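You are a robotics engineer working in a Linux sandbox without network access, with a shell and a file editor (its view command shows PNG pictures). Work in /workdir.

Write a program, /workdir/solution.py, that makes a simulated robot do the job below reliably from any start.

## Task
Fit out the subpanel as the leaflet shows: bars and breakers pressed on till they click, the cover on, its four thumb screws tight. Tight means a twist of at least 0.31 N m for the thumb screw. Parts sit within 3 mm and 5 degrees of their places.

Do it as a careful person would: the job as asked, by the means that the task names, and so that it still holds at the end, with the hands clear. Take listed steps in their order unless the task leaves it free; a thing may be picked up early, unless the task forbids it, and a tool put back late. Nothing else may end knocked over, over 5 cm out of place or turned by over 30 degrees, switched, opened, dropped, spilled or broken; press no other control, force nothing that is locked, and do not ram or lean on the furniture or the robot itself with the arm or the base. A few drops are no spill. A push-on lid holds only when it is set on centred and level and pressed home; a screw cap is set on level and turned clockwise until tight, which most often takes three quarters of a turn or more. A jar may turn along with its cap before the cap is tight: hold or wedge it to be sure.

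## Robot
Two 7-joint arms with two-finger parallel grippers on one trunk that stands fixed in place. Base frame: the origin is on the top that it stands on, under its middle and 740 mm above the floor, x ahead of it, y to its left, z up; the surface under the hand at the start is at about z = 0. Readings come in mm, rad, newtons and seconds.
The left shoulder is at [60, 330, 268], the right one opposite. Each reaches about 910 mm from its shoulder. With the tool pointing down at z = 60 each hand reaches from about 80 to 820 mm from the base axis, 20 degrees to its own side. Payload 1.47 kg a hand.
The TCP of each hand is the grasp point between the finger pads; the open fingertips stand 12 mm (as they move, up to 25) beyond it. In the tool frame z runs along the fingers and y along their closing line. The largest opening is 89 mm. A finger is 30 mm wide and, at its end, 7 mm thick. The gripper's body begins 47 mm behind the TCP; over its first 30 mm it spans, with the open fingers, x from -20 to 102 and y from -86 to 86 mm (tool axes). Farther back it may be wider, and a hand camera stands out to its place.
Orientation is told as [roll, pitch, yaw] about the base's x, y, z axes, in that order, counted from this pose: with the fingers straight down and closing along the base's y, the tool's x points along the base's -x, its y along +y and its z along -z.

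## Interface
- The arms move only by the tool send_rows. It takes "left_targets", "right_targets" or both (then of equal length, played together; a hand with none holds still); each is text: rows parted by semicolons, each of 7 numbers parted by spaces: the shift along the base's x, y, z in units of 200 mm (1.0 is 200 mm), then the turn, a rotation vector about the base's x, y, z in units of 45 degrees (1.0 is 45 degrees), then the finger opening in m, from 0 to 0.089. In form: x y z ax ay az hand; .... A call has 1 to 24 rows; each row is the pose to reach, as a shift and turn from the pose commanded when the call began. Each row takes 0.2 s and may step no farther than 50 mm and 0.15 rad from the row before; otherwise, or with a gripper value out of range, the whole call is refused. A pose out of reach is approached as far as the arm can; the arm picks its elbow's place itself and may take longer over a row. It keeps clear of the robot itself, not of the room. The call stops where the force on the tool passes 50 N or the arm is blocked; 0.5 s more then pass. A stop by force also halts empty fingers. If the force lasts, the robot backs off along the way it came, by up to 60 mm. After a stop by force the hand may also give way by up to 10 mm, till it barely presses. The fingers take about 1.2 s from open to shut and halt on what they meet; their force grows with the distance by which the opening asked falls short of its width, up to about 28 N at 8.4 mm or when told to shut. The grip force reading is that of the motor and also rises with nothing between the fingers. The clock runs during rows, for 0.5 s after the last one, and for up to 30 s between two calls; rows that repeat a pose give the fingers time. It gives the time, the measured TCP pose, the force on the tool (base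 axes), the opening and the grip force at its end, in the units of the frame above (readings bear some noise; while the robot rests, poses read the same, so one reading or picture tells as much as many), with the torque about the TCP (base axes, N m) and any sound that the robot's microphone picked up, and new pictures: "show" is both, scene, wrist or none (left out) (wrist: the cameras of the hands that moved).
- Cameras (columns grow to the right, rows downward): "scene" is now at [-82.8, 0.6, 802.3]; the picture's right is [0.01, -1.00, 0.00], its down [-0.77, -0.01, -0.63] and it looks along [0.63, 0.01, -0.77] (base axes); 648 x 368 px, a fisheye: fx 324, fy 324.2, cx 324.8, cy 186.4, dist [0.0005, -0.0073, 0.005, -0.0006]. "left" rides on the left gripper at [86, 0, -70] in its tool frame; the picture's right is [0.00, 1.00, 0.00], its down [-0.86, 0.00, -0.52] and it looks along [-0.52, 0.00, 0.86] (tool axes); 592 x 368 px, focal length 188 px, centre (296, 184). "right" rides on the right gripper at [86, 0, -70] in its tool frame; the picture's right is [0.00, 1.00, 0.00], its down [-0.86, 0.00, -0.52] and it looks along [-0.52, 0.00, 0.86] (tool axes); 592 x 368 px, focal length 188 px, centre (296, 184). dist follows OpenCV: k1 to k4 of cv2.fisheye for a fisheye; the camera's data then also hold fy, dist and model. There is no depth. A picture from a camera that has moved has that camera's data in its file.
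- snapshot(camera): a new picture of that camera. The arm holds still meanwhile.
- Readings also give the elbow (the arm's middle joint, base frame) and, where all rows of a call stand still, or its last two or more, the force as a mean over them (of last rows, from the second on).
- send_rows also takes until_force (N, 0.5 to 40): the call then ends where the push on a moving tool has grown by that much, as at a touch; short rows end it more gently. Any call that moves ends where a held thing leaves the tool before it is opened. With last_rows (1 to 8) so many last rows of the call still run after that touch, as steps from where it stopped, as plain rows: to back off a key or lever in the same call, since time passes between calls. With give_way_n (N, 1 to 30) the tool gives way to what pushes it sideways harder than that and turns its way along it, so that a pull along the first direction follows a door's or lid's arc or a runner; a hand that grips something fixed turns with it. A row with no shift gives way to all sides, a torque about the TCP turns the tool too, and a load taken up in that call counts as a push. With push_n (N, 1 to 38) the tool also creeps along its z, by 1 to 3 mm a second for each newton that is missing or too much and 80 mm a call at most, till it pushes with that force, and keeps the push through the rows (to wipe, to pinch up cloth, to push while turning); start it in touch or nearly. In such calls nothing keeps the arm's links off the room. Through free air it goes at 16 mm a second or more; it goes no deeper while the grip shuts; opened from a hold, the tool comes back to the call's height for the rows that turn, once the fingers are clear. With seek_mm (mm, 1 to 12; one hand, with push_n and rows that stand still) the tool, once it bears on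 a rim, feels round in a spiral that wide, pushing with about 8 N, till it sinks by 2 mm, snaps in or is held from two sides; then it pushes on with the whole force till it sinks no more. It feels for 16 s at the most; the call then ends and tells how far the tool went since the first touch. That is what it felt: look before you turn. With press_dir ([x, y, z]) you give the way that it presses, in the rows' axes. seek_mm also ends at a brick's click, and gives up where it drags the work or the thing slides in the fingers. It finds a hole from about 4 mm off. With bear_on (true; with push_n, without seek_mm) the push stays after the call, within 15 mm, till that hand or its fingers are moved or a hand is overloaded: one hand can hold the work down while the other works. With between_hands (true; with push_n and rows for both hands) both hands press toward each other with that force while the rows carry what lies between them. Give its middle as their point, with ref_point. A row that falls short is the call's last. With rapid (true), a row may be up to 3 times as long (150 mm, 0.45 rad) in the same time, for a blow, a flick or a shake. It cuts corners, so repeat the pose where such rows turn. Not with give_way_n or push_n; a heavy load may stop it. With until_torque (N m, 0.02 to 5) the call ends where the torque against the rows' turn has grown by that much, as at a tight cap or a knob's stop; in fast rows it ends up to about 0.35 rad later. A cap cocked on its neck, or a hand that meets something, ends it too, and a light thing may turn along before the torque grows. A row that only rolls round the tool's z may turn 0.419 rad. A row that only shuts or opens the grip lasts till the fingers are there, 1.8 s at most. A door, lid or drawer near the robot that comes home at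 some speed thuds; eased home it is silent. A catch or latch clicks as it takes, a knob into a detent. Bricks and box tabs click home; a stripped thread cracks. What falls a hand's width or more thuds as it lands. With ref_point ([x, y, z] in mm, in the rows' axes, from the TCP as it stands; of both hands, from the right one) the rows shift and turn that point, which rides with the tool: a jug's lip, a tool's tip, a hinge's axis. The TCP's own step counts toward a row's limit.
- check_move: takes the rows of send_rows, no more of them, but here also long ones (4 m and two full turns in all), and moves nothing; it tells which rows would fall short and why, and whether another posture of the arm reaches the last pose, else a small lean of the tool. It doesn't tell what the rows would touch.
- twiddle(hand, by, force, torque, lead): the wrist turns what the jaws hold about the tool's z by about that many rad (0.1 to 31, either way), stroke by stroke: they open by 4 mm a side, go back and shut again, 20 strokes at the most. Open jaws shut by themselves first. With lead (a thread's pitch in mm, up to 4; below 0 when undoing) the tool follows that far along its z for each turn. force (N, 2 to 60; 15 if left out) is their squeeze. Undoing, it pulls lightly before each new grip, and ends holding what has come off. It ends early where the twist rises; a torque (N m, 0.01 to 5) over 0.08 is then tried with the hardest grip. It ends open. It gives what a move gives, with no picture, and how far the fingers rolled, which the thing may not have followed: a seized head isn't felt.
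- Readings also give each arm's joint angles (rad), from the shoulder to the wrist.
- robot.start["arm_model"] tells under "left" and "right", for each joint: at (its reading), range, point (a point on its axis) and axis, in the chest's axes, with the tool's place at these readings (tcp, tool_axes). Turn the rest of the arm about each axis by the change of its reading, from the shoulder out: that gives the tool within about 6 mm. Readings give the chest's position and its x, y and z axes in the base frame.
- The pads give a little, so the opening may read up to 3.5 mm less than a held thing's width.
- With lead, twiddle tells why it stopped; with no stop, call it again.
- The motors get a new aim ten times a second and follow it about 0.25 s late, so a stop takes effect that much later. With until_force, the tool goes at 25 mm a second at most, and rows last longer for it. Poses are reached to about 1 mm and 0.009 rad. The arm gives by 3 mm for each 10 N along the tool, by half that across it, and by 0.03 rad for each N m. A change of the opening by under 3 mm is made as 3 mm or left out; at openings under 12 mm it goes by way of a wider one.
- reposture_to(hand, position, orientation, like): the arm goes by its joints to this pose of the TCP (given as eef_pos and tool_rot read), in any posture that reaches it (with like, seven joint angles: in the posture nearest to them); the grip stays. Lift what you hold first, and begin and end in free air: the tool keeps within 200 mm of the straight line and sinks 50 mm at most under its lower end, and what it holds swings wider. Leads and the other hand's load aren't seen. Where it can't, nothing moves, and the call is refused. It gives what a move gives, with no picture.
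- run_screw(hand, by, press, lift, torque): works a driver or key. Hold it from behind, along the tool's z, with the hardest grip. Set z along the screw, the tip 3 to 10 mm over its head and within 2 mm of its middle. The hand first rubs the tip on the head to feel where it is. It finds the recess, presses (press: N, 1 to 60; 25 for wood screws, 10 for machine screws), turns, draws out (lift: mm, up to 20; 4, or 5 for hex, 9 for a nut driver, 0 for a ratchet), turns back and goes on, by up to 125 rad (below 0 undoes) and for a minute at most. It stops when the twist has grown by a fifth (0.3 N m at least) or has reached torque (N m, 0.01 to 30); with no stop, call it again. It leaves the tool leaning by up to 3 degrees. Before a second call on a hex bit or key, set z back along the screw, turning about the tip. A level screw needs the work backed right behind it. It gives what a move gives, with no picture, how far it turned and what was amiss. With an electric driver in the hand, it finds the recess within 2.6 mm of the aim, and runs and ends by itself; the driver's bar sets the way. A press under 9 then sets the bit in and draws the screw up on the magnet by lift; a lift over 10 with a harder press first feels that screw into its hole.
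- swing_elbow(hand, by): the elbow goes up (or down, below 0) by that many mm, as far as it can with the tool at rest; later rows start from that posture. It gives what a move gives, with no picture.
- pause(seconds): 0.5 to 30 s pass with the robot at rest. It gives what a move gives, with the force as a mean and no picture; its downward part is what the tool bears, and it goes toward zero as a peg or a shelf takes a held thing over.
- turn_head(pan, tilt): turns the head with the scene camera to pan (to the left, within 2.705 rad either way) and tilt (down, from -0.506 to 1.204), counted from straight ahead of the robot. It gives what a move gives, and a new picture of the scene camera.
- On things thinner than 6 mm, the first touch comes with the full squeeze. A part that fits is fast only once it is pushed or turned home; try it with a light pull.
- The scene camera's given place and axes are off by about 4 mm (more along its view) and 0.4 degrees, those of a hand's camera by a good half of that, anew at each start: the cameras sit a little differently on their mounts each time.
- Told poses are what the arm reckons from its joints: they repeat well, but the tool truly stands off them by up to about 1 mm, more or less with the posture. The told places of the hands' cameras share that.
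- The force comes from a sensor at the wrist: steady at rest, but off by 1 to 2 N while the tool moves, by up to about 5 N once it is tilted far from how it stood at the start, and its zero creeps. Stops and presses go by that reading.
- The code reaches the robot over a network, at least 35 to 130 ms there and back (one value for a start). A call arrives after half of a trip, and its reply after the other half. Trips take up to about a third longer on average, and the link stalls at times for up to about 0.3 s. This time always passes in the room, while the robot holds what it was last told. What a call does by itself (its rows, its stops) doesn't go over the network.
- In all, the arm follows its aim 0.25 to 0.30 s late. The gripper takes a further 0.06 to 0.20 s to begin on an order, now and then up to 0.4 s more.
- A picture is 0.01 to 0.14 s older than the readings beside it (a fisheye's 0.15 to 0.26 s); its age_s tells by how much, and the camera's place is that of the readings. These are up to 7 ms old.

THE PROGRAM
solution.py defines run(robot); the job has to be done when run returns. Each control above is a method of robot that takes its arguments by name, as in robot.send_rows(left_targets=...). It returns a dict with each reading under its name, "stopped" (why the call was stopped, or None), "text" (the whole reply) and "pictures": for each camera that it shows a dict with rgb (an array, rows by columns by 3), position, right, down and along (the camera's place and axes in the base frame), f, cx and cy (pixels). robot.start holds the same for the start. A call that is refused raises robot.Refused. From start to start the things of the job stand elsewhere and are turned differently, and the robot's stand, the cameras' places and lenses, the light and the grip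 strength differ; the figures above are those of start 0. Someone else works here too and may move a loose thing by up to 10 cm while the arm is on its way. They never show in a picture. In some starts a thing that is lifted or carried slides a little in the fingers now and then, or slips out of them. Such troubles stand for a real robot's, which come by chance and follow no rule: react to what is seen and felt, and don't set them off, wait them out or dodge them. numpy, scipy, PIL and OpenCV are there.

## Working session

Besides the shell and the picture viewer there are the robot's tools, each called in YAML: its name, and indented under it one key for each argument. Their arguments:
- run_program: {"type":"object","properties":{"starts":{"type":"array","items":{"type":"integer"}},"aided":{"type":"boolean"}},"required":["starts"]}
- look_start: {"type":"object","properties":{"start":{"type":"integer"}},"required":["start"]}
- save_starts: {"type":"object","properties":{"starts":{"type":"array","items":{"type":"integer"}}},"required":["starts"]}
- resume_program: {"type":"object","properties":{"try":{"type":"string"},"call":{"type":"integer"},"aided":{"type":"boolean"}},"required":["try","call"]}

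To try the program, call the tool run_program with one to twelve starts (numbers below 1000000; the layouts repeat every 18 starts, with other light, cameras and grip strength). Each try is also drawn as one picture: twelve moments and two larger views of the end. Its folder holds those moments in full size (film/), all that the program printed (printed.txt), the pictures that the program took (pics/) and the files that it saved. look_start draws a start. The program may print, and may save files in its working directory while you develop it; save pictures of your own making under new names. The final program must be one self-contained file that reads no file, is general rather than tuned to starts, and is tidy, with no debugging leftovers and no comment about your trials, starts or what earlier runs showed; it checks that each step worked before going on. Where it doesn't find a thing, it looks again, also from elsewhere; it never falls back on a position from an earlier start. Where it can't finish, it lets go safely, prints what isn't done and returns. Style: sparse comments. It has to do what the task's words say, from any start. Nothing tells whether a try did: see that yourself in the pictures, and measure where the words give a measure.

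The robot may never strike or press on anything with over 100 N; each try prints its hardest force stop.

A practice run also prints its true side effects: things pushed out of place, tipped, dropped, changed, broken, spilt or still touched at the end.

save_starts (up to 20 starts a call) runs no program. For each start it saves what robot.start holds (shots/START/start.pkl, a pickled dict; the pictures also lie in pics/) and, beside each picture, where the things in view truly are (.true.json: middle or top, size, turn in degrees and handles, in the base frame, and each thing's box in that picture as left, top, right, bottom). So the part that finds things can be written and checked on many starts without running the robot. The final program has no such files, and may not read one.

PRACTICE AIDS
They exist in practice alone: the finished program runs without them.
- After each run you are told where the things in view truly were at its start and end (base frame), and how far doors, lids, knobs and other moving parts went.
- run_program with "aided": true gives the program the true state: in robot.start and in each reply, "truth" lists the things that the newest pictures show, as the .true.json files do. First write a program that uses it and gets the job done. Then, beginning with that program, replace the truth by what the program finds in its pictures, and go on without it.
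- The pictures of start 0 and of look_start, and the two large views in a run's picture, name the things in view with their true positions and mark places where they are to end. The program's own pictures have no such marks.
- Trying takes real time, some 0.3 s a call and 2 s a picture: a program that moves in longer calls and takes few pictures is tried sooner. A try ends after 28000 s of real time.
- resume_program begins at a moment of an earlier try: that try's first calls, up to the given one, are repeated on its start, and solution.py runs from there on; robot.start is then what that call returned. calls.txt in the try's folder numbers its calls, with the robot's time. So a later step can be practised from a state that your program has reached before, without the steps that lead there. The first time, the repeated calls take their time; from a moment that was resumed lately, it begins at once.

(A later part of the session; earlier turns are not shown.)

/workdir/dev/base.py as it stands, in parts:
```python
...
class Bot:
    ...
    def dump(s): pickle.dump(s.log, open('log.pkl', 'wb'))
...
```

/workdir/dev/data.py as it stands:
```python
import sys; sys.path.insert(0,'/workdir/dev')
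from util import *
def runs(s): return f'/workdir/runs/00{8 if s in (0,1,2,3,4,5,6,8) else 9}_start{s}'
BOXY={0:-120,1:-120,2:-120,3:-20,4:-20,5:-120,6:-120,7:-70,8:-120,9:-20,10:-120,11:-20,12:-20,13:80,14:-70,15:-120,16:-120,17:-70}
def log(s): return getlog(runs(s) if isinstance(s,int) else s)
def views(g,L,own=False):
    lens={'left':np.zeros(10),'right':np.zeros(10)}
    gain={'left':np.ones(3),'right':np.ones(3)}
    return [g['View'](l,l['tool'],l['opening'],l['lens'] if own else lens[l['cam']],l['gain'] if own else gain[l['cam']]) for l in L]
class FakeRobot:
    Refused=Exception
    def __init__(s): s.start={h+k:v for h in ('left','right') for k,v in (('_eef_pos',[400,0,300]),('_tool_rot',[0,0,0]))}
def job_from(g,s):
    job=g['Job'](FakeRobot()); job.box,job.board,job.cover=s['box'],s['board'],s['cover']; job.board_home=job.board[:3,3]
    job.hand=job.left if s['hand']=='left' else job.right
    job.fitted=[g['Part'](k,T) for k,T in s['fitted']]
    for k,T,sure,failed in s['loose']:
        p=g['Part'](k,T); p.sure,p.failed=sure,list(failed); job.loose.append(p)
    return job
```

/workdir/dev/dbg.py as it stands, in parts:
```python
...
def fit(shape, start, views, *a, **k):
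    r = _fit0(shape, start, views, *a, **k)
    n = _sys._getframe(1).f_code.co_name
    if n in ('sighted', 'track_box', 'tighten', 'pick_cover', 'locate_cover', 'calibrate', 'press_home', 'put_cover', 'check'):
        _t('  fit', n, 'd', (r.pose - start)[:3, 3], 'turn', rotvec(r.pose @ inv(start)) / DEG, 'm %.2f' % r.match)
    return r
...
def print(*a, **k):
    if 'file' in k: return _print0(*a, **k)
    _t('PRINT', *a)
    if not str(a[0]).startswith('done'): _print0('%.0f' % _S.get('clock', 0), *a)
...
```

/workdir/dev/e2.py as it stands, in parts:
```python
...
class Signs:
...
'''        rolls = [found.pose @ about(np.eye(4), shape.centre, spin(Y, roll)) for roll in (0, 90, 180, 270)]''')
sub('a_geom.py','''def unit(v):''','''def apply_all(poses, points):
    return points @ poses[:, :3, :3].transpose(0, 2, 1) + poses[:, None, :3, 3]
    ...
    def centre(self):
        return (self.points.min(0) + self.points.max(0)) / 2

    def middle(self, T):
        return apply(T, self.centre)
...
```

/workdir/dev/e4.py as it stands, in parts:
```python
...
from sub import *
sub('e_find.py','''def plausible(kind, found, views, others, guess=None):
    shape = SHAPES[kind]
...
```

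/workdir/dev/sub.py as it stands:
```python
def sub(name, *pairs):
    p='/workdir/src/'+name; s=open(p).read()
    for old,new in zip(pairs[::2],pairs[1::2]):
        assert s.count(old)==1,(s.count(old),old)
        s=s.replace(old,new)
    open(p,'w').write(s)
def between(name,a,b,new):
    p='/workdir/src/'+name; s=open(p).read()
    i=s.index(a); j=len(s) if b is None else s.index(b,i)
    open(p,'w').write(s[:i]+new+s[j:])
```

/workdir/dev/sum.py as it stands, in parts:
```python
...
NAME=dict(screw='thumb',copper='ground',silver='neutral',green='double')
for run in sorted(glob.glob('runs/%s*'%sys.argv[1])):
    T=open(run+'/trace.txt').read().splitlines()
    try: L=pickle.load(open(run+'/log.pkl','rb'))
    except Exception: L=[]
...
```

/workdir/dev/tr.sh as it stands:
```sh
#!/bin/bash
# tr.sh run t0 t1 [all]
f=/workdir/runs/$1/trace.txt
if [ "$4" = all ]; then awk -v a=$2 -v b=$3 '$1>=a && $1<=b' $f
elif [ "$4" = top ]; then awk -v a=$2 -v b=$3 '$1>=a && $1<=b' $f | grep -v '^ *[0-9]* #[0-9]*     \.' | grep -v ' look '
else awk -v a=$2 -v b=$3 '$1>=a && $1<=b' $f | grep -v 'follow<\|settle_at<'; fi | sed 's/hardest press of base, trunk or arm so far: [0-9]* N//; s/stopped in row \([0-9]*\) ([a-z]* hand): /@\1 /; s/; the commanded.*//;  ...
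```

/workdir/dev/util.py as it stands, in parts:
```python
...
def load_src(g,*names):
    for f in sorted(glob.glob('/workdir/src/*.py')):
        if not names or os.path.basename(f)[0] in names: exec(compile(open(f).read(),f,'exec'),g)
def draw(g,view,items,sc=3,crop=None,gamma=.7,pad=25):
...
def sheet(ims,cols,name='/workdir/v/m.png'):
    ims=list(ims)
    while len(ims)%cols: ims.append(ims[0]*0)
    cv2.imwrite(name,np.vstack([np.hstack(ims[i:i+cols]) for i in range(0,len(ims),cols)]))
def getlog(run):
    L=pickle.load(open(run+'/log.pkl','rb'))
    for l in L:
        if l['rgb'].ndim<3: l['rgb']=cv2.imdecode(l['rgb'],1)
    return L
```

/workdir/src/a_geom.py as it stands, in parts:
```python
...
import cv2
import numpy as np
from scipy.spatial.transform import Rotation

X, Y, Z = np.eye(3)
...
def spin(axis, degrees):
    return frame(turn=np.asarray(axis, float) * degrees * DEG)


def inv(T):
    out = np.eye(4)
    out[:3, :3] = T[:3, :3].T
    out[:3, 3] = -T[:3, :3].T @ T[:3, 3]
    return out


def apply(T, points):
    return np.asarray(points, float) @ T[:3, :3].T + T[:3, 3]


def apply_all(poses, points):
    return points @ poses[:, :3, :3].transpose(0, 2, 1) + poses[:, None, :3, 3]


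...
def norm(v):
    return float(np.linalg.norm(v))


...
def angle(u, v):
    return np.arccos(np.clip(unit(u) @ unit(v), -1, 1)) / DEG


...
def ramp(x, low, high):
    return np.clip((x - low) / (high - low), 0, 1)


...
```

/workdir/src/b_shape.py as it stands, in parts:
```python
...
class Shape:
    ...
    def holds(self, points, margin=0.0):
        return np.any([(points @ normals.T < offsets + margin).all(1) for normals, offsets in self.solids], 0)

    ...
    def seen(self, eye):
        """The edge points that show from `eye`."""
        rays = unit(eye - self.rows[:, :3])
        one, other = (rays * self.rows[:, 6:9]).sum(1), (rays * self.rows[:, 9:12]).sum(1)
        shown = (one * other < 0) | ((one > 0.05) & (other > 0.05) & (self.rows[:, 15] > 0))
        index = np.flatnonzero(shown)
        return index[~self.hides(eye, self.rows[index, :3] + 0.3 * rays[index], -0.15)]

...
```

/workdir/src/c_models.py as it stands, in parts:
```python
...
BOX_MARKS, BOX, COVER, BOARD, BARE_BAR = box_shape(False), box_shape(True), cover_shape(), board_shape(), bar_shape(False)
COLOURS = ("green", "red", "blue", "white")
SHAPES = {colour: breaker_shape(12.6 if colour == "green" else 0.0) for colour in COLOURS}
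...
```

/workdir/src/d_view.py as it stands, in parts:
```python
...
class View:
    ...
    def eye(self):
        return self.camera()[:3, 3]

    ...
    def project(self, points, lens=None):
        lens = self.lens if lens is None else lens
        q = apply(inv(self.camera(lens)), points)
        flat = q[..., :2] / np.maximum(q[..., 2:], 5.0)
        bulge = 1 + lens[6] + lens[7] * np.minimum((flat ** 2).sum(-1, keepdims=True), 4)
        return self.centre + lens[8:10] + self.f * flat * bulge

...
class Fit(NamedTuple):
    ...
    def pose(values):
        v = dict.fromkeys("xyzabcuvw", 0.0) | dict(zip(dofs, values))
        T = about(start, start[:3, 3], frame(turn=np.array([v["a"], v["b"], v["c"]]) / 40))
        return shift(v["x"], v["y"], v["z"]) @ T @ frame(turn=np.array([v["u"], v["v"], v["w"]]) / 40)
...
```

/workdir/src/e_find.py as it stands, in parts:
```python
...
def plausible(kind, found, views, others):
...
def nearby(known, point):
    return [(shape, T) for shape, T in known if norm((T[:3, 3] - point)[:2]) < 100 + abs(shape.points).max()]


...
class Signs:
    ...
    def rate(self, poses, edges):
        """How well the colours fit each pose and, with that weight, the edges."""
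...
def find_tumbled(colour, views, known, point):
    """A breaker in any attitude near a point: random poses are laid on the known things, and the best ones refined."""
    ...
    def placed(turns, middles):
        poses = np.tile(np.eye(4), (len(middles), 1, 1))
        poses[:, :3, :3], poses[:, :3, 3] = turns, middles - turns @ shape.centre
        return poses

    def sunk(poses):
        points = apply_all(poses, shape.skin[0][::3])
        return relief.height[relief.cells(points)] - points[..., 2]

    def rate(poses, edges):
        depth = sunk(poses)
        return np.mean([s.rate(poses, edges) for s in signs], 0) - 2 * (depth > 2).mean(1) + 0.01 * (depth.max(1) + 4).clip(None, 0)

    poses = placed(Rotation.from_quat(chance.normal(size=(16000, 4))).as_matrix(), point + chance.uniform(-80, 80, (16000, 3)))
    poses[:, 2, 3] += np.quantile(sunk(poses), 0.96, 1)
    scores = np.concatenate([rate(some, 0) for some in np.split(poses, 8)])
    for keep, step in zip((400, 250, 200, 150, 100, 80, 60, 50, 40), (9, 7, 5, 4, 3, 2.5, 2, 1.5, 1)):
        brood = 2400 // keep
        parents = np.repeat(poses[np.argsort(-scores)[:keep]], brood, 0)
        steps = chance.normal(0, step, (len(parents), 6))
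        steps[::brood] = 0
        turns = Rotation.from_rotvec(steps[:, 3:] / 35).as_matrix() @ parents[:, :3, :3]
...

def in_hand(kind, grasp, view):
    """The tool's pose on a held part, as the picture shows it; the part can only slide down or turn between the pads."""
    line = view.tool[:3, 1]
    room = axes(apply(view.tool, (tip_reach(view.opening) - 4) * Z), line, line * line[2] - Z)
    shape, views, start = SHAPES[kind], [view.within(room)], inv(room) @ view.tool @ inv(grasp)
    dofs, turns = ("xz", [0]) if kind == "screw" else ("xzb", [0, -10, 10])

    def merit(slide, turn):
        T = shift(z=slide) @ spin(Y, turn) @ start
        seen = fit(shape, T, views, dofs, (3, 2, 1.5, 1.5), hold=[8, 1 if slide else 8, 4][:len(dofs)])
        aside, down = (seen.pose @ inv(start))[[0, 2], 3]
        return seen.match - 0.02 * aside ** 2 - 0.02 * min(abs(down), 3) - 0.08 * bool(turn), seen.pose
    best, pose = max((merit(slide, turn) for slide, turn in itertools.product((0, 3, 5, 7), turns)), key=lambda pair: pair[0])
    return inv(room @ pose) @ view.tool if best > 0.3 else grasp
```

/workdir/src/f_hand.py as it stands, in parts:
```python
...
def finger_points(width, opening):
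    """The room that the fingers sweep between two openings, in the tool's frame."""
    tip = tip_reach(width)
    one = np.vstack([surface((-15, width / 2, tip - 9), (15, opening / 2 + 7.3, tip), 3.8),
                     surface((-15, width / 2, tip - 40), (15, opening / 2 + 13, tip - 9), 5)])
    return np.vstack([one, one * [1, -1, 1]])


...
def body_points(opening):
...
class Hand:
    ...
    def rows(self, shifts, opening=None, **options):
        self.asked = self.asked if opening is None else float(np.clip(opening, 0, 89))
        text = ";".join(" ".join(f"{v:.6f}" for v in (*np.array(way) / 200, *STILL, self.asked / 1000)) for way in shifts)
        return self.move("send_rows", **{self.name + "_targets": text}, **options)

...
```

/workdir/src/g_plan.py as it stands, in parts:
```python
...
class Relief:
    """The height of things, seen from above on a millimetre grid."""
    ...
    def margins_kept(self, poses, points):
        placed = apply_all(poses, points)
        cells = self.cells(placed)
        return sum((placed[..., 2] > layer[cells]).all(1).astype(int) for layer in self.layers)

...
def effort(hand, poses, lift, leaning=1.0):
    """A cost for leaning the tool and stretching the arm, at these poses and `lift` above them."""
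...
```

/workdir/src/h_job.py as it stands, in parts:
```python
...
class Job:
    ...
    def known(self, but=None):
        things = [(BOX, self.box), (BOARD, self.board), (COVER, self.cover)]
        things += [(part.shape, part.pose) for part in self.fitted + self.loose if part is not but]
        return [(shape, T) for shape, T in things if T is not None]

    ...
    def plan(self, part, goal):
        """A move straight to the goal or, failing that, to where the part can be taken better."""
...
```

```bash
cd /workdir && tail -3 runs/028_start102/printed.txt; tail -3 runs/028_start102/calls.txt | cut -c1-300; tail -4 runs/028_start102/trace.txt | cut -c1-200; ls runs/028_start102/pics | wc -l;  dev/tr.sh 028_start103 1588 2470 top | grep -v 'fit track\|found\|LET GO' | cut -c1-170 | head -50
```

```text
FAILED screw the box is not where it was
1572 3269.7 s snapshot
1573 3275.8 s reposture_to
1574 3275.9 s snapshot
3270 #1571     . r swing<travel<view_from<close_views [ 463.9 -822.3  130.3] ln [ 0. -0.] yaw -0 F [1.  0.2 0.4] op 88.7 J [-34  40 -23  80  16  64 120]
3270 #1572    look 479 r view_from<close_views<inspect<hunt
3276 #1573     . r swing<travel<view_from<close_views [ 368.8 -705.9  130.1] ln [0. 0.] yaw -90 F [ 0.8 -0.3  0.7] op 88.7 J [ -30   11  -21  121    5   49 -144]
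3276 #1574    look 480 r view_from<close_views<inspect<hunt
968
1588 #696 fit tighten d [ 0 0 -1.3] turn [0 0 0] m 0.64
1588 #696 PRINT done: thumb screw 1
1588 #696 INSTALL screw [ -83 -148 51]
1599 #703 INSPECT screw [592.9 405 20.8] -> [592.7 404.7 6.7] tilt 0 yaw -0.5 cpu 0
1599 #703 PLAN screw [592.7 404.7 6.7] tilt 0 yaw -0.5 -> [415.4 -67.6 51 ] tilt 0 yaw -119.6 left cost 2 w 25 op 37 rel 35 g [0 0 39.8] leans 0 0 cpu 1.0
1605 #707 fit pick d [ 0.2 -0.4 0 ] turn [0 0 0] m 0.83
1621 #715 in_hand d [0.1 0 0.2] turn [ 0 0 0] m 0.93
1622 #717 in_hand d [-0.1 0 0 ] turn [ 0 0 0] m 0.93
1661 #724 in_hand d [-0.1 0 -0.1] turn [0 0 0] m 0.93
1662 #726 in_hand d [-0.2 0 -0.2] turn [ 0 0 0] m 0.89
1714 #738 PRINT screw: it does not go into its place; trying again
1720 #744 INSPECT screw [592.9 404.3 20.8] -> [593.4 405 6.7] tilt 0 yaw -0.9 cpu 0
1720 #744 PLAN screw [593.4 405 6.7] tilt 0 yaw -0.9 -> [416 -71.3 51 ] tilt 0 yaw -0.3 left cost 2 w 25 op 37 rel 35 g [0 0 39.8] leans 0 0 cpu 0.9
1728 #748 fit pick d [0.4 0.4 0 ] turn [0 0 0] m 0.85
1743 #756 in_hand d [-0.1 0 -0.1] turn [ 0 0 0] m 0.89
1744 #758 in_hand d [0 0 0] turn [0 0 0] m 0.87
1751 #762 PLAN screw [417.2 -86.4 51 ] tilt 0 yaw -0.1 -> [416.3 -73.7 51 ] tilt 0 yaw -0.3 left cost 0 w 25 op 37 rel 35 g [ 0 0 39.8] leans 0 0 cpu 0.8
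1755 #766 fit pick d [ 1.2 -5.5 0 ] turn [0 0 0] m 0.10
1755 #766 PRINT screw: it is not where it was; trying again
1787 #783 INSPECT screw [417.2 -86.4 65.1] -> None cpu 7
1804 #792 SURVEY cpu 5 board [499.2 418.5 0 ] tilt 0 yaw 10.0
1804 #792 copper [587.5 81.6 4.2] tilt 1 yaw 1.2
1804 #792 screw [582.5 463.9 6.7] tilt 0 yaw 0.2
1804 #792 screw [572.3 522.7 6.7] tilt 0 yaw 0.5
1804 #792 HUNT screw
1842 #807 INSPECT screw [ 425 -113.9 22 ] -> None cpu 6
1862 #815 INSPECT screw [419 66.1 22 ] -> None cpu 5
1882 #825 INSPECT screw [588.2 -74.5 22 ] -> None cpu 2
1924 #842 INSPECT screw [410.2 147.5 22 ] -> None cpu 10
1963 #862 INSPECT screw [ 327.5 -196.5 22 ] -> [422.6 -96.8 12.2] tilt 90 yaw -89.9 cpu 7
1963 #862 PLAN screw [422.6 -96.8 12.2] tilt 90 yaw -89.9 -> [415.9 -76.2 51 ] tilt 0 yaw 89.8 right cost 62 w 25 op 37 rel 35 g [-21.4 0 31.6] leans 45 47 cpu 0.9
1977 #867 fit pick d [0.6 0.1 0 ] turn [0 0 0] m 0.48
1983 #869 PRINT screw: the fingers met something; trying again
2000 #880 INSPECT screw [ 423.2 -110.8 12.2] -> [422.9 -96.6 12.1] tilt 90 yaw -90.2 cpu 5
2000 #880 PLAN screw [422.9 -96.6 12.1] tilt 90 yaw -90.2 -> [415.9 -76.2 51 ] tilt 0 yaw 103.8 right cost 74 w 25 op 37 rel 35 g [-19.1 0 33.7] leans 22 69 cpu 1.1
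2011 #884 fit pick d [0 0.2 0 ] turn [0 0 0] m 0.27
2011 #884 PRINT screw: it is not where it was; trying again
2027 #894 INSPECT screw [ 422.9 -110.7 12.1] -> [423.2 -96.7 12.1] tilt 90 yaw -90.0 cpu 5
2027 #894 PLAN screw [423.2 -96.7 12.1] tilt 90 yaw -90.0 -> [415.9 -76.2 51 ] tilt 0 yaw 103.8 right cost 74 w 25 op 37 rel 35 g [-19.1 0 33.7] leans 22 69 cpu 1.1
2041 #898 fit pick d [-0.3 0.3 0 ] turn [0 0 0] m 0.30
2061 #907 in_hand d [0 0 0] turn [0 0 0] m 0.62
2067 #912 in_hand d [0 0 0] turn [ 0 0 0] m 0.61
2088 #923 PRINT screw: it does not go into its place; trying again
2104 #933 INSPECT screw [ 423.2 -110.8 12.1] -> [423.5 -96.1 12.1] tilt 90 yaw -90.8 cpu 5
2104 #933 PLAN screw [423.5 -96.1 12.1] tilt 90 yaw -90.8 -> [415.9 -76.2 51 ] tilt 0 yaw 89.8 right cost 78 w 25 op 37 rel 35 g [-21.4 0 31.6] leans 45 47 cpu 1.1
2119 #938 fit pick d [0.5 0.4 0 ] turn [0 0 0] m 0.49
2124 #940 PRINT screw: the fingers met something; trying again
2142 #951 INSPECT screw [ 423.8 -109.7 12.1] -> [423.8 -96.3 12 ] tilt 90 yaw -91.0 cpu 5
2142 #951 PLAN screw [423.8 -96.3 12 ] tilt 90 yaw -91.0 -> [415.9 -76.2 51 ] tilt 0 yaw 103.8 right cost 94 w 25 op 37 rel 35 g [-19.1 0 33.7] leans 22 69 cpu 1.1
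2153 #955 fit pick d [-0.1 0.2 0 ] turn [0 0 0] m 0.25
```

```bash
cd /workdir && dev/tr.sh 028_start103 1615 1760 | grep 'fit track\|look\|seek\|TOUCH' | sed 's/ J \[.*//' | cut -c1-150 | head -40; cat > dev/w9.py <<'EOF'
import sys; sys.path.insert(0,'/workdir/dev')
from data import *
load_src(globals())
run=sys.argv[1]; ks=eval(sys.argv[2])
L=getlog('runs/'+run); S=pickle.load(open('runs/%s/states.pkl'%run,'rb')); ims=[]
for k in ks:
    v=views(globals(),[L[k]],True)[0]; st=[s for s in S if s['call']<L[k]['call']][-1]
    ims.append(draw(globals(),v,[(COVER,st['cover'])] if st['cover'] is not None else [(BOX,st['box'])],1.5,gamma=.8)[:460])
sheet(ims,2)
EOF
```

```text
1621 #715 look 162 l aim<put<bring_nearer
1621 #715 fit track_box d [ 1 -0.6 0 ] turn [ 0 0 -0.3] m 0.79
1622 #717 look 163 l aim<put<bring_nearer
1622 #717 fit track_box d [-0.1 0.1 0 ] turn [0 0 0] m 0.69
1625 #720  l ease_to<arrived<feel_in<put [416.4 -73.6 98.9] ln [0 0] yaw 120 F [-0.4 -0.4 0.7] T [ 70 -40 -20] op 24.8 @6 TOUCH
1643 #721  l seek<feel_in<put<bring_nearer [415.9 -76.5 99.1] ln [0 0] yaw 119 F [ 1 -0.3 3.7] op 24.8 the left tool went since the first touch: [-0.6
1659 #722  l seek<feel_in<put<bring_nearer [415.4 -79.3 99.1] ln [0 0] yaw 120 F [ 1 -0.1 3.7] op 24.8 the left tool went since the first touch: [-0.5
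1661 #724 look 164 l aim<put<bring_nearer
1661 #724 fit track_box d [0.7 0 0 ] turn [ 0 0 -0.1] m 0.76
1662 #726 look 165 l aim<put<bring_nearer
1662 #726 fit track_box d [0 0.3 0 ] turn [ 0 0 -0.1] m 0.68
1666 #729  l ease_to<arrived<feel_in<put [416.4 -74.7 98.8] ln [0 0] yaw 120 F [-0.3 -0.7 0.9] T [110 -10 -10] op 24.8 @6 TOUCH
1683 #730  l seek<feel_in<put<bring_nearer [416.9 -77.4 98.8] ln [0 0] yaw 119 F [1 1.5 5.7] op 24.8 the left tool went since the first touch: [0.2, -
1700 #731  l seek<feel_in<put<bring_nearer [416.3 -80.6 99 ] ln [0 0] yaw 119 F [ 1.2 -0.4 3.9] op 24.8 the left tool went since the first touch: [-0.
1718 #742 look 166 l view_from<close_views<inspect<refind
1720 #744 look 167 l view_from<close_views<inspect<refind
1728 #748 look 168 l pick<bring_nearer
1743 #756 look 169 l aim<put<bring_nearer
1743 #756 fit track_box d [ 0.2 -0.2 0 ] turn [0 0 0.2] m 0.60
1744 #758 look 170 l aim<put<bring_nearer
1744 #758 fit track_box d [ 0.1 -0.1 0 ] turn [ 0 0 -0.2] m 0.58
1744 #758 fit track_box d [-0.4 -2.4 0 ] turn [0 0 0.2] m 0.52
1755 #766 look 171 l pick<bring_nearer
1759 #769 look 172 l view_from<refind_box
1759 #769 fit track_box d [-1.4 -0.8 0 ] turn [0 0 0.3] m 0.90
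1760 #771 look 173 l view_from<close_views<inspect<refind
```

```bash
cd /workdir && python3 - <<'EOF'
import sys; sys.path.insert(0,'/workdir/dev')
from sub import *
sub('a_geom.py','''def inv(T):
    out = np.eye(4)
    out[:3, :3] = T[:3, :3].T
    out[:3, 3] = -T[:3, :3].T @ T[:3, 3]
    return out


''','','import numpy as np\n','import numpy as np\nfrom numpy.linalg import inv\n')
EOF
cat > dev/w10.py <<'EOF'
import sys; sys.path.insert(0,'/workdir/dev')
from data import *
load_src(globals())
def case(run,t):
    L=getlog('runs/'+run); S=pickle.load(open('runs/%s/states.pkl'%run,'rb'))
    c=[l for l in L if l['clock']>t][0]['call']
    st=[s for s in S if s['call']>c and s['what']=='plan'][0]
    return st,[l for l in L if l['call']<=st['call']][-2:]
if __name__=='__main__':
    ims=[]
    for run,t in eval(sys.argv[1]):
        st,ls=case(run,t); k,T=st['loose'][st['part']][:2]
        print(run,k,apply(inv(st['box']),SHAPES[k].middle(T)).round(),'z',(inv(st['box'])@T)[:3,2],'x',(inv(st['box'])@T)[:3,0])
        ims+=[draw(globals(),v,[(SHAPES[k],T)],2,(180,150)) for v in views(globals(),ls,True)]
    sheet(ims,4)
EOF
python3 dev/w10.py "[('028_start100',697),('028_start101',1338),('028_start105',513),('028_start108',261),('028_start109',2040),('028_start109',2946),('028_start101',89),('028_start103',300)]"
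```

```text
028_start100 white [24.  2. 33.] z [ 0.06 -1.    0.02] x [1.   0.06 0.03]
028_start101 green [56.  5. 68.] z [0.84 0.34 0.43] x [ 0.52 -0.25 -0.82]
028_start105 green [57. 85. 49.] z [0.44 0.   0.9 ] x [ 0.9   0.09 -0.44]
028_start108 white [51. 74. 43.] z [-0.37 -0.9  -0.21] x [ 0.83 -0.43  0.37]
028_start109 white [ -5. 181.  48.] z [ 0.04 -0.23  0.97] x [ 1.   -0.   -0.04]
028_start109 red [-123.  175.   27.] z [ 0.05 -0.95 -0.32] x [ 1.    0.05 -0.01]
028_start101 silver [ 40. 143.  10.] z [-0.    0.01 -1.  ] x [-0.18 -0.98 -0.01]
028_start103 copper [90.  1. 10.] z [-0.02 -0.01  1.  ] x [1.   0.02 0.03]
```

View /workdir/v/m.png

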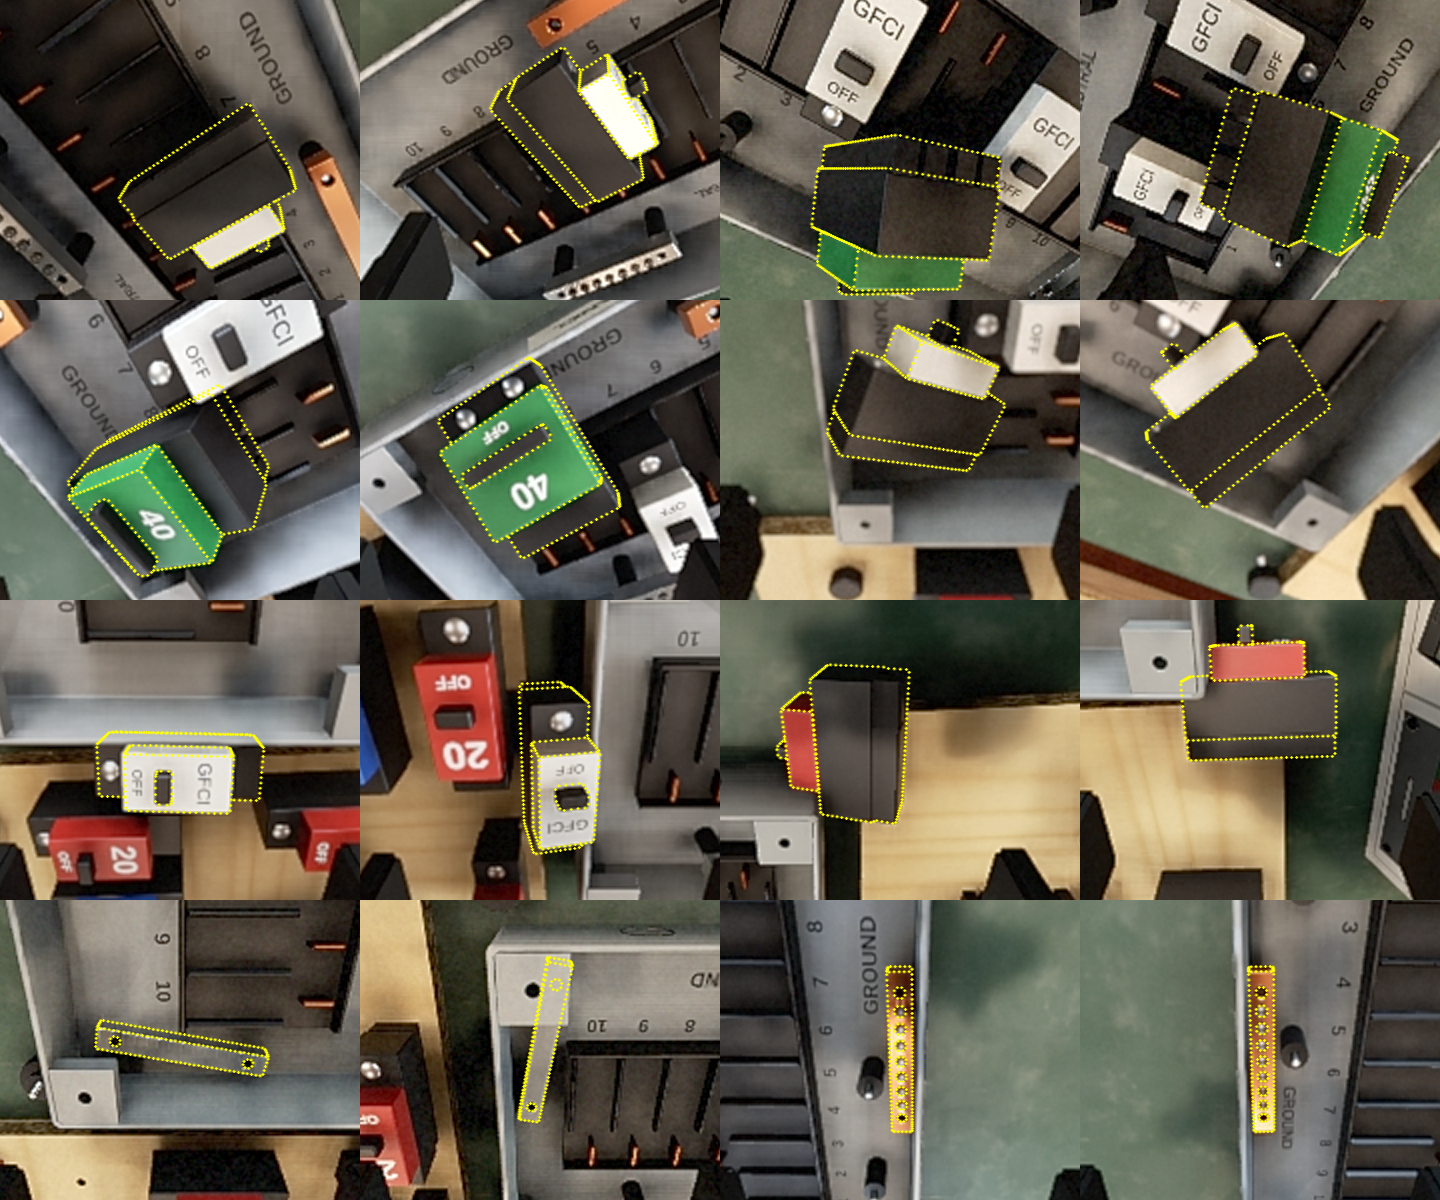

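```bash
cd /workdir && cat > dev/w11.py <<'EOF'
import sys,time; sys.path.insert(0,'/workdir/dev')
from w10 import *
import w10
G=vars(w10)
CASES=[('028_start100',697),('028_start101',1338),('028_start105',513),('028_start108',261),('028_start109',2040),('028_start101',89),('028_start103',300),('028_start100',200)]
if os.path.exists('v/cases.pkl'): ST=pickle.load(open('v/cases.pkl','rb'))
else: ST=[case(*c)[0] for c in CASES]; pickle.dump(ST,open('v/cases.pkl','wb'))
if __name__=='__main__':
  for st in ST:
    job=job_from(G,st); part=job.loose[st['part']]; here=Relief(job.known(but=part)); own=Relief([(part.shape,part.pose)])
    hand=job.left; rows={}
    for grasps,costs,width in part.grasps():
        picks=part.pose@grasps
        e=effort(hand,picks[1:2],80)[0]
        f=here.margins_kept(picks,finger_points(width,width+6)); b=here.margins_kept(picks,body_points(width+6))
        c1=own.margins_kept(picks, np.vstack([finger_points(width + 12, width + 12), body_points(width)])) >= 2
        c2=np.array([not part.shape.holds(apply(grasp, finger_points(width + 2, width + 6)), 0.5).any() for grasp in grasps])
        r=rows.setdefault(width,np.zeros(7,int)); r+=[len(f),np.isfinite(e)*len(f),(f>=1).sum(),(b>=4).sum(),c1.sum(),c2.sum(),((f>=1)&(b>=4)&c1&c2&np.isfinite(e)).sum()]
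    t=time.time(); m=job.plan(part,st['goal'])
    print(part.kind,part.middle.round(),{w:r.tolist() for w,r in rows.items()},m and round(m.cost),'%.0fs'%(time.time()-t))
EOF
python3 dev/w11.py
```

```text
white [ 521. -118.   33.] {44: [2016, 1120, 1768, 1411, 399, 476, 154], 73: [1008, 616, 226, 713, 878, 1008, 148], 56: [1008, 616, 854, 688, 432, 530, 246], 40: [2016, 1176, 1060, 1330, 330, 406, 108]} None 0s
green [553. -14.  68.] {50: [4032, 728, 2150, 2797, 0, 4032, 0], 56: [1008, 196, 408, 608, 0, 790, 0], 40: [2016, 336, 828, 892, 230, 510, 33]} None 0s
green [555. -35.  49.] {44: [2016, 896, 120, 1510, 482, 922, 26], 73: [1008, 504, 0, 278, 0, 1008, 0], 50: [4032, 2688, 1846, 2762, 2395, 4032, 712]} None 0s
white [549. -46.  43.] {44: [2016, 1512, 734, 677, 0, 350, 0], 73: [1008, 728, 504, 462, 8, 1008, 2], 56: [1008, 224, 0, 172, 265, 418, 0], 40: [2016, 420, 1340, 700, 367, 478, 30]} None 0s
white [494.  60.  48.] {44: [2016, 1904, 1020, 1538, 1166, 1048, 687], 73: [1008, 952, 14, 457, 613, 1008, 0], 24: [4032, 2772, 178, 1991, 766, 4032, 143]} None 0s
silver [536. 124.  10.] {12: [5320, 868, 0, 0, 1995, 5320, 0]} None 1s
copper [588.  80.  10.] {12: [5320, 4256, 0, 0, 1912, 5320, 0]} None 2s
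copper [696. -27.   6.] {12: [5320, 784, 850, 3625, 630, 5320, 42]} None 0s
```

```bash
cd /workdir && dev/tr.sh 028_start106 575 4926 top | grep -v 'fit track\|LET GO\|\[\] cpu\|None cpu' | cut -c1-150 | awk '{k=$3" "$4" "$5" "$6} k!=p{print} {p=k}' | grep -v ' \(red\|blue\|green\|screw\|copper\) \[' | head -40
```

```text
 580 #281 DROP white travel [477.3 32.7 171.1]
 580 #281 PRINT white: harness drop; trying again
 650 #302 found green 4 [('0.62', '[412.1 289.9 17.7] tilt 0 yaw -1.4')] cpu 1
 650 #302 SURVEY cpu 16 board [518.9 198.6 0 ] tilt 0 yaw -1.1
 650 #302 white [527.8 306.9 17.7] tilt 0 yaw -1.2
 650 #302 HUNT white
1651 #529 PLAN white [527.8 306.9 17.7] tilt 0 yaw -1.2 -> [496.2 -82.2 14.2] tilt 0 yaw -0.1 left cost 5 w 44 op 56 rel 54 g [ 0 0 63.9] leans 0 0 cp
1658 #533 fit pick d [ 0.9 -0.4 0 ] turn [0 0 0.2] m 0.68
1674 #541 in_hand d [-0.3 0 0 ] turn [0 -0.2 0 ] m 0.57
1702 #556 PRINT done: white breaker in slot 7
1702 #556 INSTALL white [ 0 -38.1 14.2]
1717 #566 found green 4 [('0.64', '[411.9 290 17.7] tilt 0 yaw -1.3')] cpu 1
1717 #566 SURVEY cpu 20 board [518.9 199 0 ] tilt 0 yaw -1.0
1717 #566 HUNT white
2041 #641 found white 2 [('0.61', '[ 379.8 -266.7 12.2] tilt 90 yaw -0.6')] cpu 5
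2598 #776 found green 4 [('0.62', '[412.3 289.9 17.7] tilt 0 yaw -1.2')] cpu 1
2598 #776 SURVEY cpu 17 board [518.9 199.1 0 ] tilt 0 yaw -1.1
2598 #776 HUNT white
2831 #829 found white 2 [('0.55', '[411.8 -86.2 0 ] tilt 0 yaw -90.0')] cpu 7
2905 #851 found white 2 [('0.68', '[ 486.4 -124.9 48 ] tilt 91 yaw 18.5')] cpu 4
3475 #1002 found green 4 [('0.63', '[412 289.7 17.7] tilt 0 yaw -1.2')] cpu 1
3475 #1002 SURVEY cpu 17 board [518.7 199 0 ] tilt 0 yaw -1.1
3475 #1002 HUNT white
4007 #1137 found white 2 [('0.57', '[ 510.7 -138.3 24.6] tilt 90 yaw -0.1')] cpu 7
4022 #1141 tumbled white [('0.55', '[435.5 3.7 76.2] tilt 171 yaw -164.6')] cpu 7
4022 #1141 INSPECT white [414.1 9.7 68 ] -> [435.5 3.7 76.2] tilt 171 yaw -164.6 cpu 29
4022 #1141 PLAN white [435.5 3.7 76.2] tilt 171 yaw -164.6 -> [474.8 411.1 36.6] tilt 90 yaw 120.0 left cost 146 w 24 op 30 rel 34 g [-26.2 0 6.2] lea
4053 #1146 fit pick d [1.8 1.7 0 ] turn [0 0 1.5] m 0.31
4053 #1146 PRINT white: it is not where it was; trying again
4062 #1154 found white 2 [('0.53', '[435.7 3.6 75.3] tilt 170 yaw -164.6')] cpu 11
4120 #1166 found green 4 [('0.62', '[412.2 289.8 17.7] tilt 0 yaw -1.4')] cpu 1
4120 #1166 SURVEY cpu 20 board [517.6 199.3 0 ] tilt 0 yaw -0.9
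4120 #1166 HUNT white
4197 #1181 found white 2 [('0.52', '[371.6 -39 24.6] tilt 90 yaw -85.4')] cpu 6
4301 #1204 found white 4 [('0.50', '[ 398.9 -318.5 12.2] tilt 90 yaw 105.6')] cpu 9
4592 #1275 found white 2 [('0.55', '[ 509.6 -138.1 24.6] tilt 90 yaw -0.2')] cpu 8
4607 #1279 tumbled white [('0.57', '[435.9 4.2 76.4] tilt 172 yaw -164.2')] cpu 7
4607 #1279 INSPECT white [414.2 9.3 68 ] -> [435.9 4.2 76.4] tilt 172 yaw -164.2 cpu 33
4607 #1279 PLAN white [435.9 4.2 76.4] tilt 172 yaw -164.2 -> [465.9 408.1 36.6] tilt 90 yaw 105.0 left cost 149 w 24 op 30 rel 34 g [-34.1 0 10.2] le
4644 #1284 fit pick d [1.3 1.1 0 ] turn [0 0 0.4] m 0.50
```

```bash
cd /workdir && cat > dev/mkt.py <<'EOF'
"""collect inspect cases (4 views) of breakers with an unexplained true breaker nearby (pos) or none (neg) -> v/tum.pkl"""
import sys,time; sys.path.insert(0,'/workdir/dev')
from data import *
load_src(globals())
out=[]
for run in sorted(glob.glob('runs/%s*'%sys.argv[1])):
    if not os.path.exists(run+'/log.pkl'): continue
    L=pickle.load(open(run+'/log.pkl','rb')); S=pickle.load(open(run+'/states.pkl','rb')); seen=[]; neg=0
    for s in S:
        if s['what']!='inspect' or s['kind'] not in COLOURS or abs(np.linalg.det(s['box'])-1)>1e-3: continue
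        ls=[]
        for l in L[s['look']:s['look']+4]:
            if 'inspect' not in l['tag']: break
            ls.append(l)
        if len(ls)<2: continue
        nxt=[t for t in S if t['what']=='inspect' and s['look']<t['look']<s['look']+len(ls)]
        if nxt: ls=ls[:nxt[0]['look']-s['look']]
        known=[(k,T) for k,T in s['fitted']]+[(p[0],p[1]) for p in s['loose']]
        tr=[x for l in ls for x in l['truth'] if 'breaker' in x['name'] and 'board' not in x['name'] and all(norm(SHAPES[k].middle(T)-x['centre'])>14 for k,T in known) and norm((s['point']-x['centre'])[:2])<90]
        if tr:
            key=tuple(tr[0]['centre'])
            if sum(norm(np.subtract(key,k))<3 for k in seen)>=2 or tr[0]['tilt']<3: continue
            seen.append(key)
        else:
            neg+=1
            if neg>8 or len(ls)<4: continue
        out.append(dict(run=run[5:],s=s,ls=ls,true=tr[0] if tr else None))
pickle.dump(out,open(sys.argv[2],'wb')); print(len(out),sum(o['true'] is not None for o in out))
EOF
python3 dev/mkt.py 028 v/tum.pkl; cat > dev/u2.py <<'EOF'
import sys,time; sys.path.insert(0,'/workdir/dev')
from data import *
load_src(globals())
from multiprocessing import Pool
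C=[c for f in sys.argv[1].split(',') for c in pickle.load(open(f,'rb'))]
def setup(c):
    s=c['s']; ls=[dict(l,rgb=cv2.imdecode(l['rgb'],1)) for l in c['ls']]
    known=[(BOX,s['box']),(BOARD,s['board'])]+[(SHAPES[k],T) for k,T in s['fitted']]+[(SHAPES[p[0]],p[1]) for p in s['loose']]
    return s,views(globals(),ls,True),known
def one(i):
    c=C[i]; s,V,known=setup(c); t=time.time()
    r=find_tumbled(s['kind'],V,known,s['point']); x=c['true']
    if not x: return '%d neg %s %s'%(i,s['kind'],r and ('FALSE %.2f'%r[0].match,SHAPES[s['kind']].middle(r[0].pose).round())) if r else None
    ok=r and norm(SHAPES[s['kind']].middle(r[0].pose)-x['centre'])<9 and abs(angle(r[0].pose[:3,2],Z)-x['tilt'])<8
    return 'ok%.2f'%r[0].match if ok else '\n%d %s %s v%d %s t%d MISS %s\n'%(i,c['run'],s['kind'],len(V),x['centre'],x['tilt'],r and ('%.2f'%r[0].match,SHAPES[s['kind']].middle(r[0].pose).round(),round(angle(r[0].pose[:3,2],Z))))
if __name__=='__main__':
    cv2.setNumThreads(1)
    with Pool(2) as p: print(*[r for r in p.map(one,range(len(C))) if r])
EOF
time OMP_NUM_THREADS=1 OPENBLAS_NUM_THREADS=1 python3 dev/u2.py v/tum.pkl
```

```text
36 23
ok0.52 ok0.52 ok0.61 ok0.65 ok0.60 ok0.71 ok0.60 ok0.62 
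10 028_start106 white v4 [442.0, 4.0, 44.0] t172 MISS []
 ok0.55 ok0.70 ok0.67 
23 028_start107 red v4 [431.0, 45.0, 50.0] t66 MISS []
 ok0.61 ok0.82 ok0.47 ok0.46 28 neg red ('FALSE 0.61', array([443.,  93.,  30.])) ok0.62 
30 028_start109 white v4 [494.0, 60.0, 49.0] t13 MISS []
 ok0.53 
33 028_start109 red v4 [552.0, -176.0, 39.0] t129 MISS []
 ok0.57 ok0.70
real	2m21.632s
user	3m57.349s
sys	0m14.696s
```

```bash
cd /workdir && cat > dev/u3.py <<'EOF'
import sys,time; sys.path.insert(0,'/workdir/dev')
import u2
from u2 import *
G=vars(u2); _pl=G['plausible']; ims=[]
_fit=G['fit']; F=[]
def fit_(*a,**k):
    r=_fit(*a,**k); F.append(r); return r
G['fit']=fit_
for i in eval(sys.argv[2]):
    c=C[i]; s,V,known=setup(c); F.clear(); sh=SHAPES[s['kind']]
    r=find_tumbled(s['kind'],V,known,s['point'])
    print(i,s['point'].round(),c['true']['centre'],c['true']['tilt'],[('%.2f'%f.match,sh.middle(f.pose).round().tolist(),round(angle(f.pose[:3,2],Z))) for f in F[::5]])
    b=min(F,key=lambda f:norm(sh.middle(f.pose)-c['true']['centre'])-10*f.match)
    print('   nearest %.2f'%b.match,sh.middle(b.pose).round(),round(angle(b.pose[:3,2],Z)),_pl(s['kind'],b,V,nearby(known,s['point'])))
    for v in V:
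        p=v.project(np.array(c['true']['centre'])); ims.append(draw(G,v,[(sh,b.pose)],2,(180,130,*p)))
    ims+=[ims[0]*0]*(4-len(V))
sheet(ims,4)
EOF
python3 dev/u3.py v/tum.pkl "[10,23,30,33]"
```

```text
10 [478.  32.  32.] [442.0, 4.0, 44.0] 172 [('0.31', [407.0, 60.0, 28.0], 149), ('0.18', [445.0, -35.0, 27.0], 153), ('0.30', [489.0, 20.0, 26.0], 156), ('0.41', [389.0, 111.0, 117.0], 90)]
   nearest 0.14 [447.  15.  25.] 147 False
23 [477.  15.  45.] [431.0, 45.0, 50.0] 66 [('0.38', [431.0, 45.0, 50.0], 64), ('0.40', [431.0, 45.0, 50.0], 65), ('0.40', [431.0, 45.0, 50.0], 65), ('0.38', [431.0, 45.0, 50.0], 65)]
   nearest 0.40 [431.  45.  50.] 65 True
30 [493.  25.  33.] [494.0, 60.0, 49.0] 13 [('0.40', [495.0, 59.0, 48.0], 9), ('0.22', [474.0, 60.0, 48.0], 66), ('0.19', [482.0, 44.0, 51.0], 66), ('0.22', [478.0, 19.0, 29.0], 151)]
   nearest 0.40 [495.  59.  48.] 9 True
33 [ 531. -136.   45.] [552.0, -176.0, 39.0] 129 [('0.52', [553.0, -176.0, 39.0], 128), ('0.47', [552.0, -176.0, 37.0], 130), ('0.45', [552.0, -177.0, 38.0], 131), ('0.41', [551.0, -177.0, 34.0], 133)]
   nearest 0.52 [ 553. -176.   39.] 128 False
```

View /workdir/v/m.png

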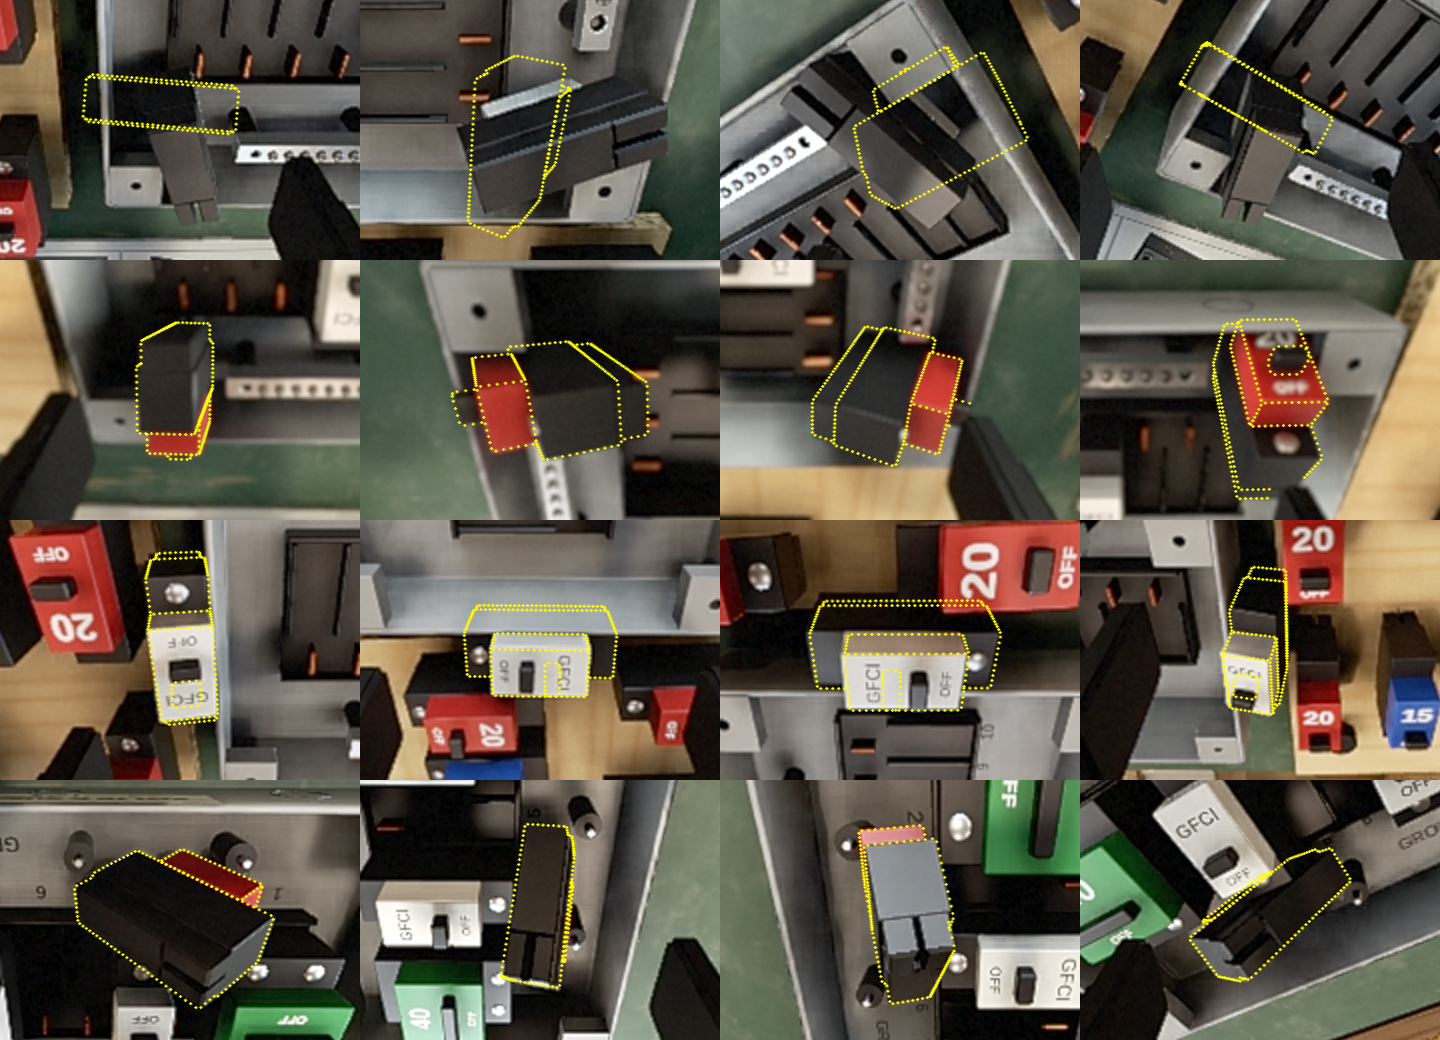

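```bash
cd /workdir && cat > dev/e5.py <<'EOF'
import sys; sys.path.insert(0,'/workdir/dev')
from sub import *
between('e_find.py','    poses = placed(Rotation.from_quat','def in_hand','''    def best(poses, scores, count):
        """The best poses, but only a few that are alike."""
        order = np.argsort(-scores)[:4 * count]
        marks = apply_all(poses[order], shape.centre + 30 * np.eye(3)).reshape(len(order), -1)
        alike = np.tril(cdist(marks, marks) < 30, -1).sum(1)
        return poses[order[np.argsort(0.03 * alike.clip(0, 20) - scores[order])[:count]]]

    poses = placed(Rotation.from_quat(chance.normal(size=(24000, 4))).as_matrix(), point + chance.uniform(-80, 80, (24000, 3)))
    poses[:, 2, 3] += np.quantile(sunk(poses), 0.96, 1)
    scores = np.concatenate([rate(some, 0) for some in np.split(poses, 12)])
    for keep, step in zip((600, 400, 300, 200, 150, 100, 80, 60, 50, 40), (9, 7, 6, 5, 4, 3, 2.5, 2, 1.5, 1)):
        brood = 3000 // keep
        parents = np.repeat(best(poses, scores, keep), brood, 0)
        steps = chance.normal(0, step, (len(parents), 6))
        steps[::brood] = 0
        turns = Rotation.from_rotvec(steps[:, 3:] / 35).as_matrix() @ parents[:, :3, :3]
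        poses = placed(turns, apply_all(parents, shape.centre[None])[:, 0] + 0.7 * steps[:, :3])
        scores = rate(poses, ramp(step, 8, 4))
        fittest = brood * np.arange(keep) + scores.reshape(keep, brood).argmax(1)
        poses, scores = poses[fittest], scores[fittest]
    others = nearby(known, point)
    fits = [fit(shape, T @ spin(Z, flip), views, "xyzabc", (4, 3, 2, 1.5, 1.5), others) for T in best(poses, scores, 14) for flip in (0, 180)]
    merits = 0.5 * rate(np.array([f.pose for f in fits]), 0) + [f.match for f in fits]
    found = fits[merits.argmax()]
    return [found, merits.max(), plausible(colour, found, views, others)]


''')
sub('a_geom.py','from scipy.spatial.transform','from scipy.spatial.distance import cdist\nfrom scipy.spatial.transform')
EOF
python3 dev/e5.py; cat > dev/u4.py <<'EOF'
import sys,time; sys.path.insert(0,'/workdir/dev')
from u2 import *
def one(i):
    c=C[i]; s,V,known=setup(c); t=time.time()
    f,m,p=find_tumbled(s['kind'],V,known,s['point']); x=c['true']
    ok=x and norm(SHAPES[s['kind']].middle(f.pose)-x['centre'])<9 and abs(angle(f.pose[:3,2],Z)-x['tilt'])<8
    return ('ok' if ok else 'MISS' if x else 'neg'),'%d%s:%.2f/%.2f%s'%(i,s['kind'][0],f.match,2*(m-f.match),'+' if p else '-')
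if __name__=='__main__':
    cv2.setNumThreads(1)
    with Pool(2) as p: R=p.map(one,range(len(C)))
    for k in ('ok','MISS','neg'): print(k,*[b for a,b in R if a==k])
EOF
time OMP_NUM_THREADS=1 OPENBLAS_NUM_THREADS=1 python3 dev/u4.py v/tum.pkl
```

```text
ok 0w:0.52/0.08+ 1w:0.54/0.12+ 2g:0.61/0.17+ 3g:0.65/0.38+ 6r:0.60/0.53+ 7r:0.71/1.25+ 8g:0.60/0.29+ 9g:0.62/0.30+ 19w:0.56/-0.12+ 20w:0.70/0.41+ 21w:0.67/1.03+ 23r:0.40/0.34+ 24r:0.61/0.36+ 25b:0.82/1.03+ 26w:0.47/0.31+ 27w:0.46/0.40+ 29r:0.62/1.19+ 30w:0.43/0.13+ 31w:0.62/0.40+ 33r:0.50/0.07- 34r:0.57/1.00+ 35r:0.70/1.23+
MISS 10w:0.47/-0.13-
neg 4w:0.40/-0.04- 5r:0.31/-0.03- 11w:0.11/0.40- 12w:0.24/0.05- 13w:0.39/-0.07- 14w:0.28/0.06- 15w:0.27/-0.07- 16w:0.42/-0.05- 17w:0.47/-0.08- 18w:0.27/0.19- 22w:0.46/-0.00- 28r:0.60/0.79+ 32g:0.27/0.16+
real	3m25.670s
user	5m42.611s
sys	0m15.235s
```

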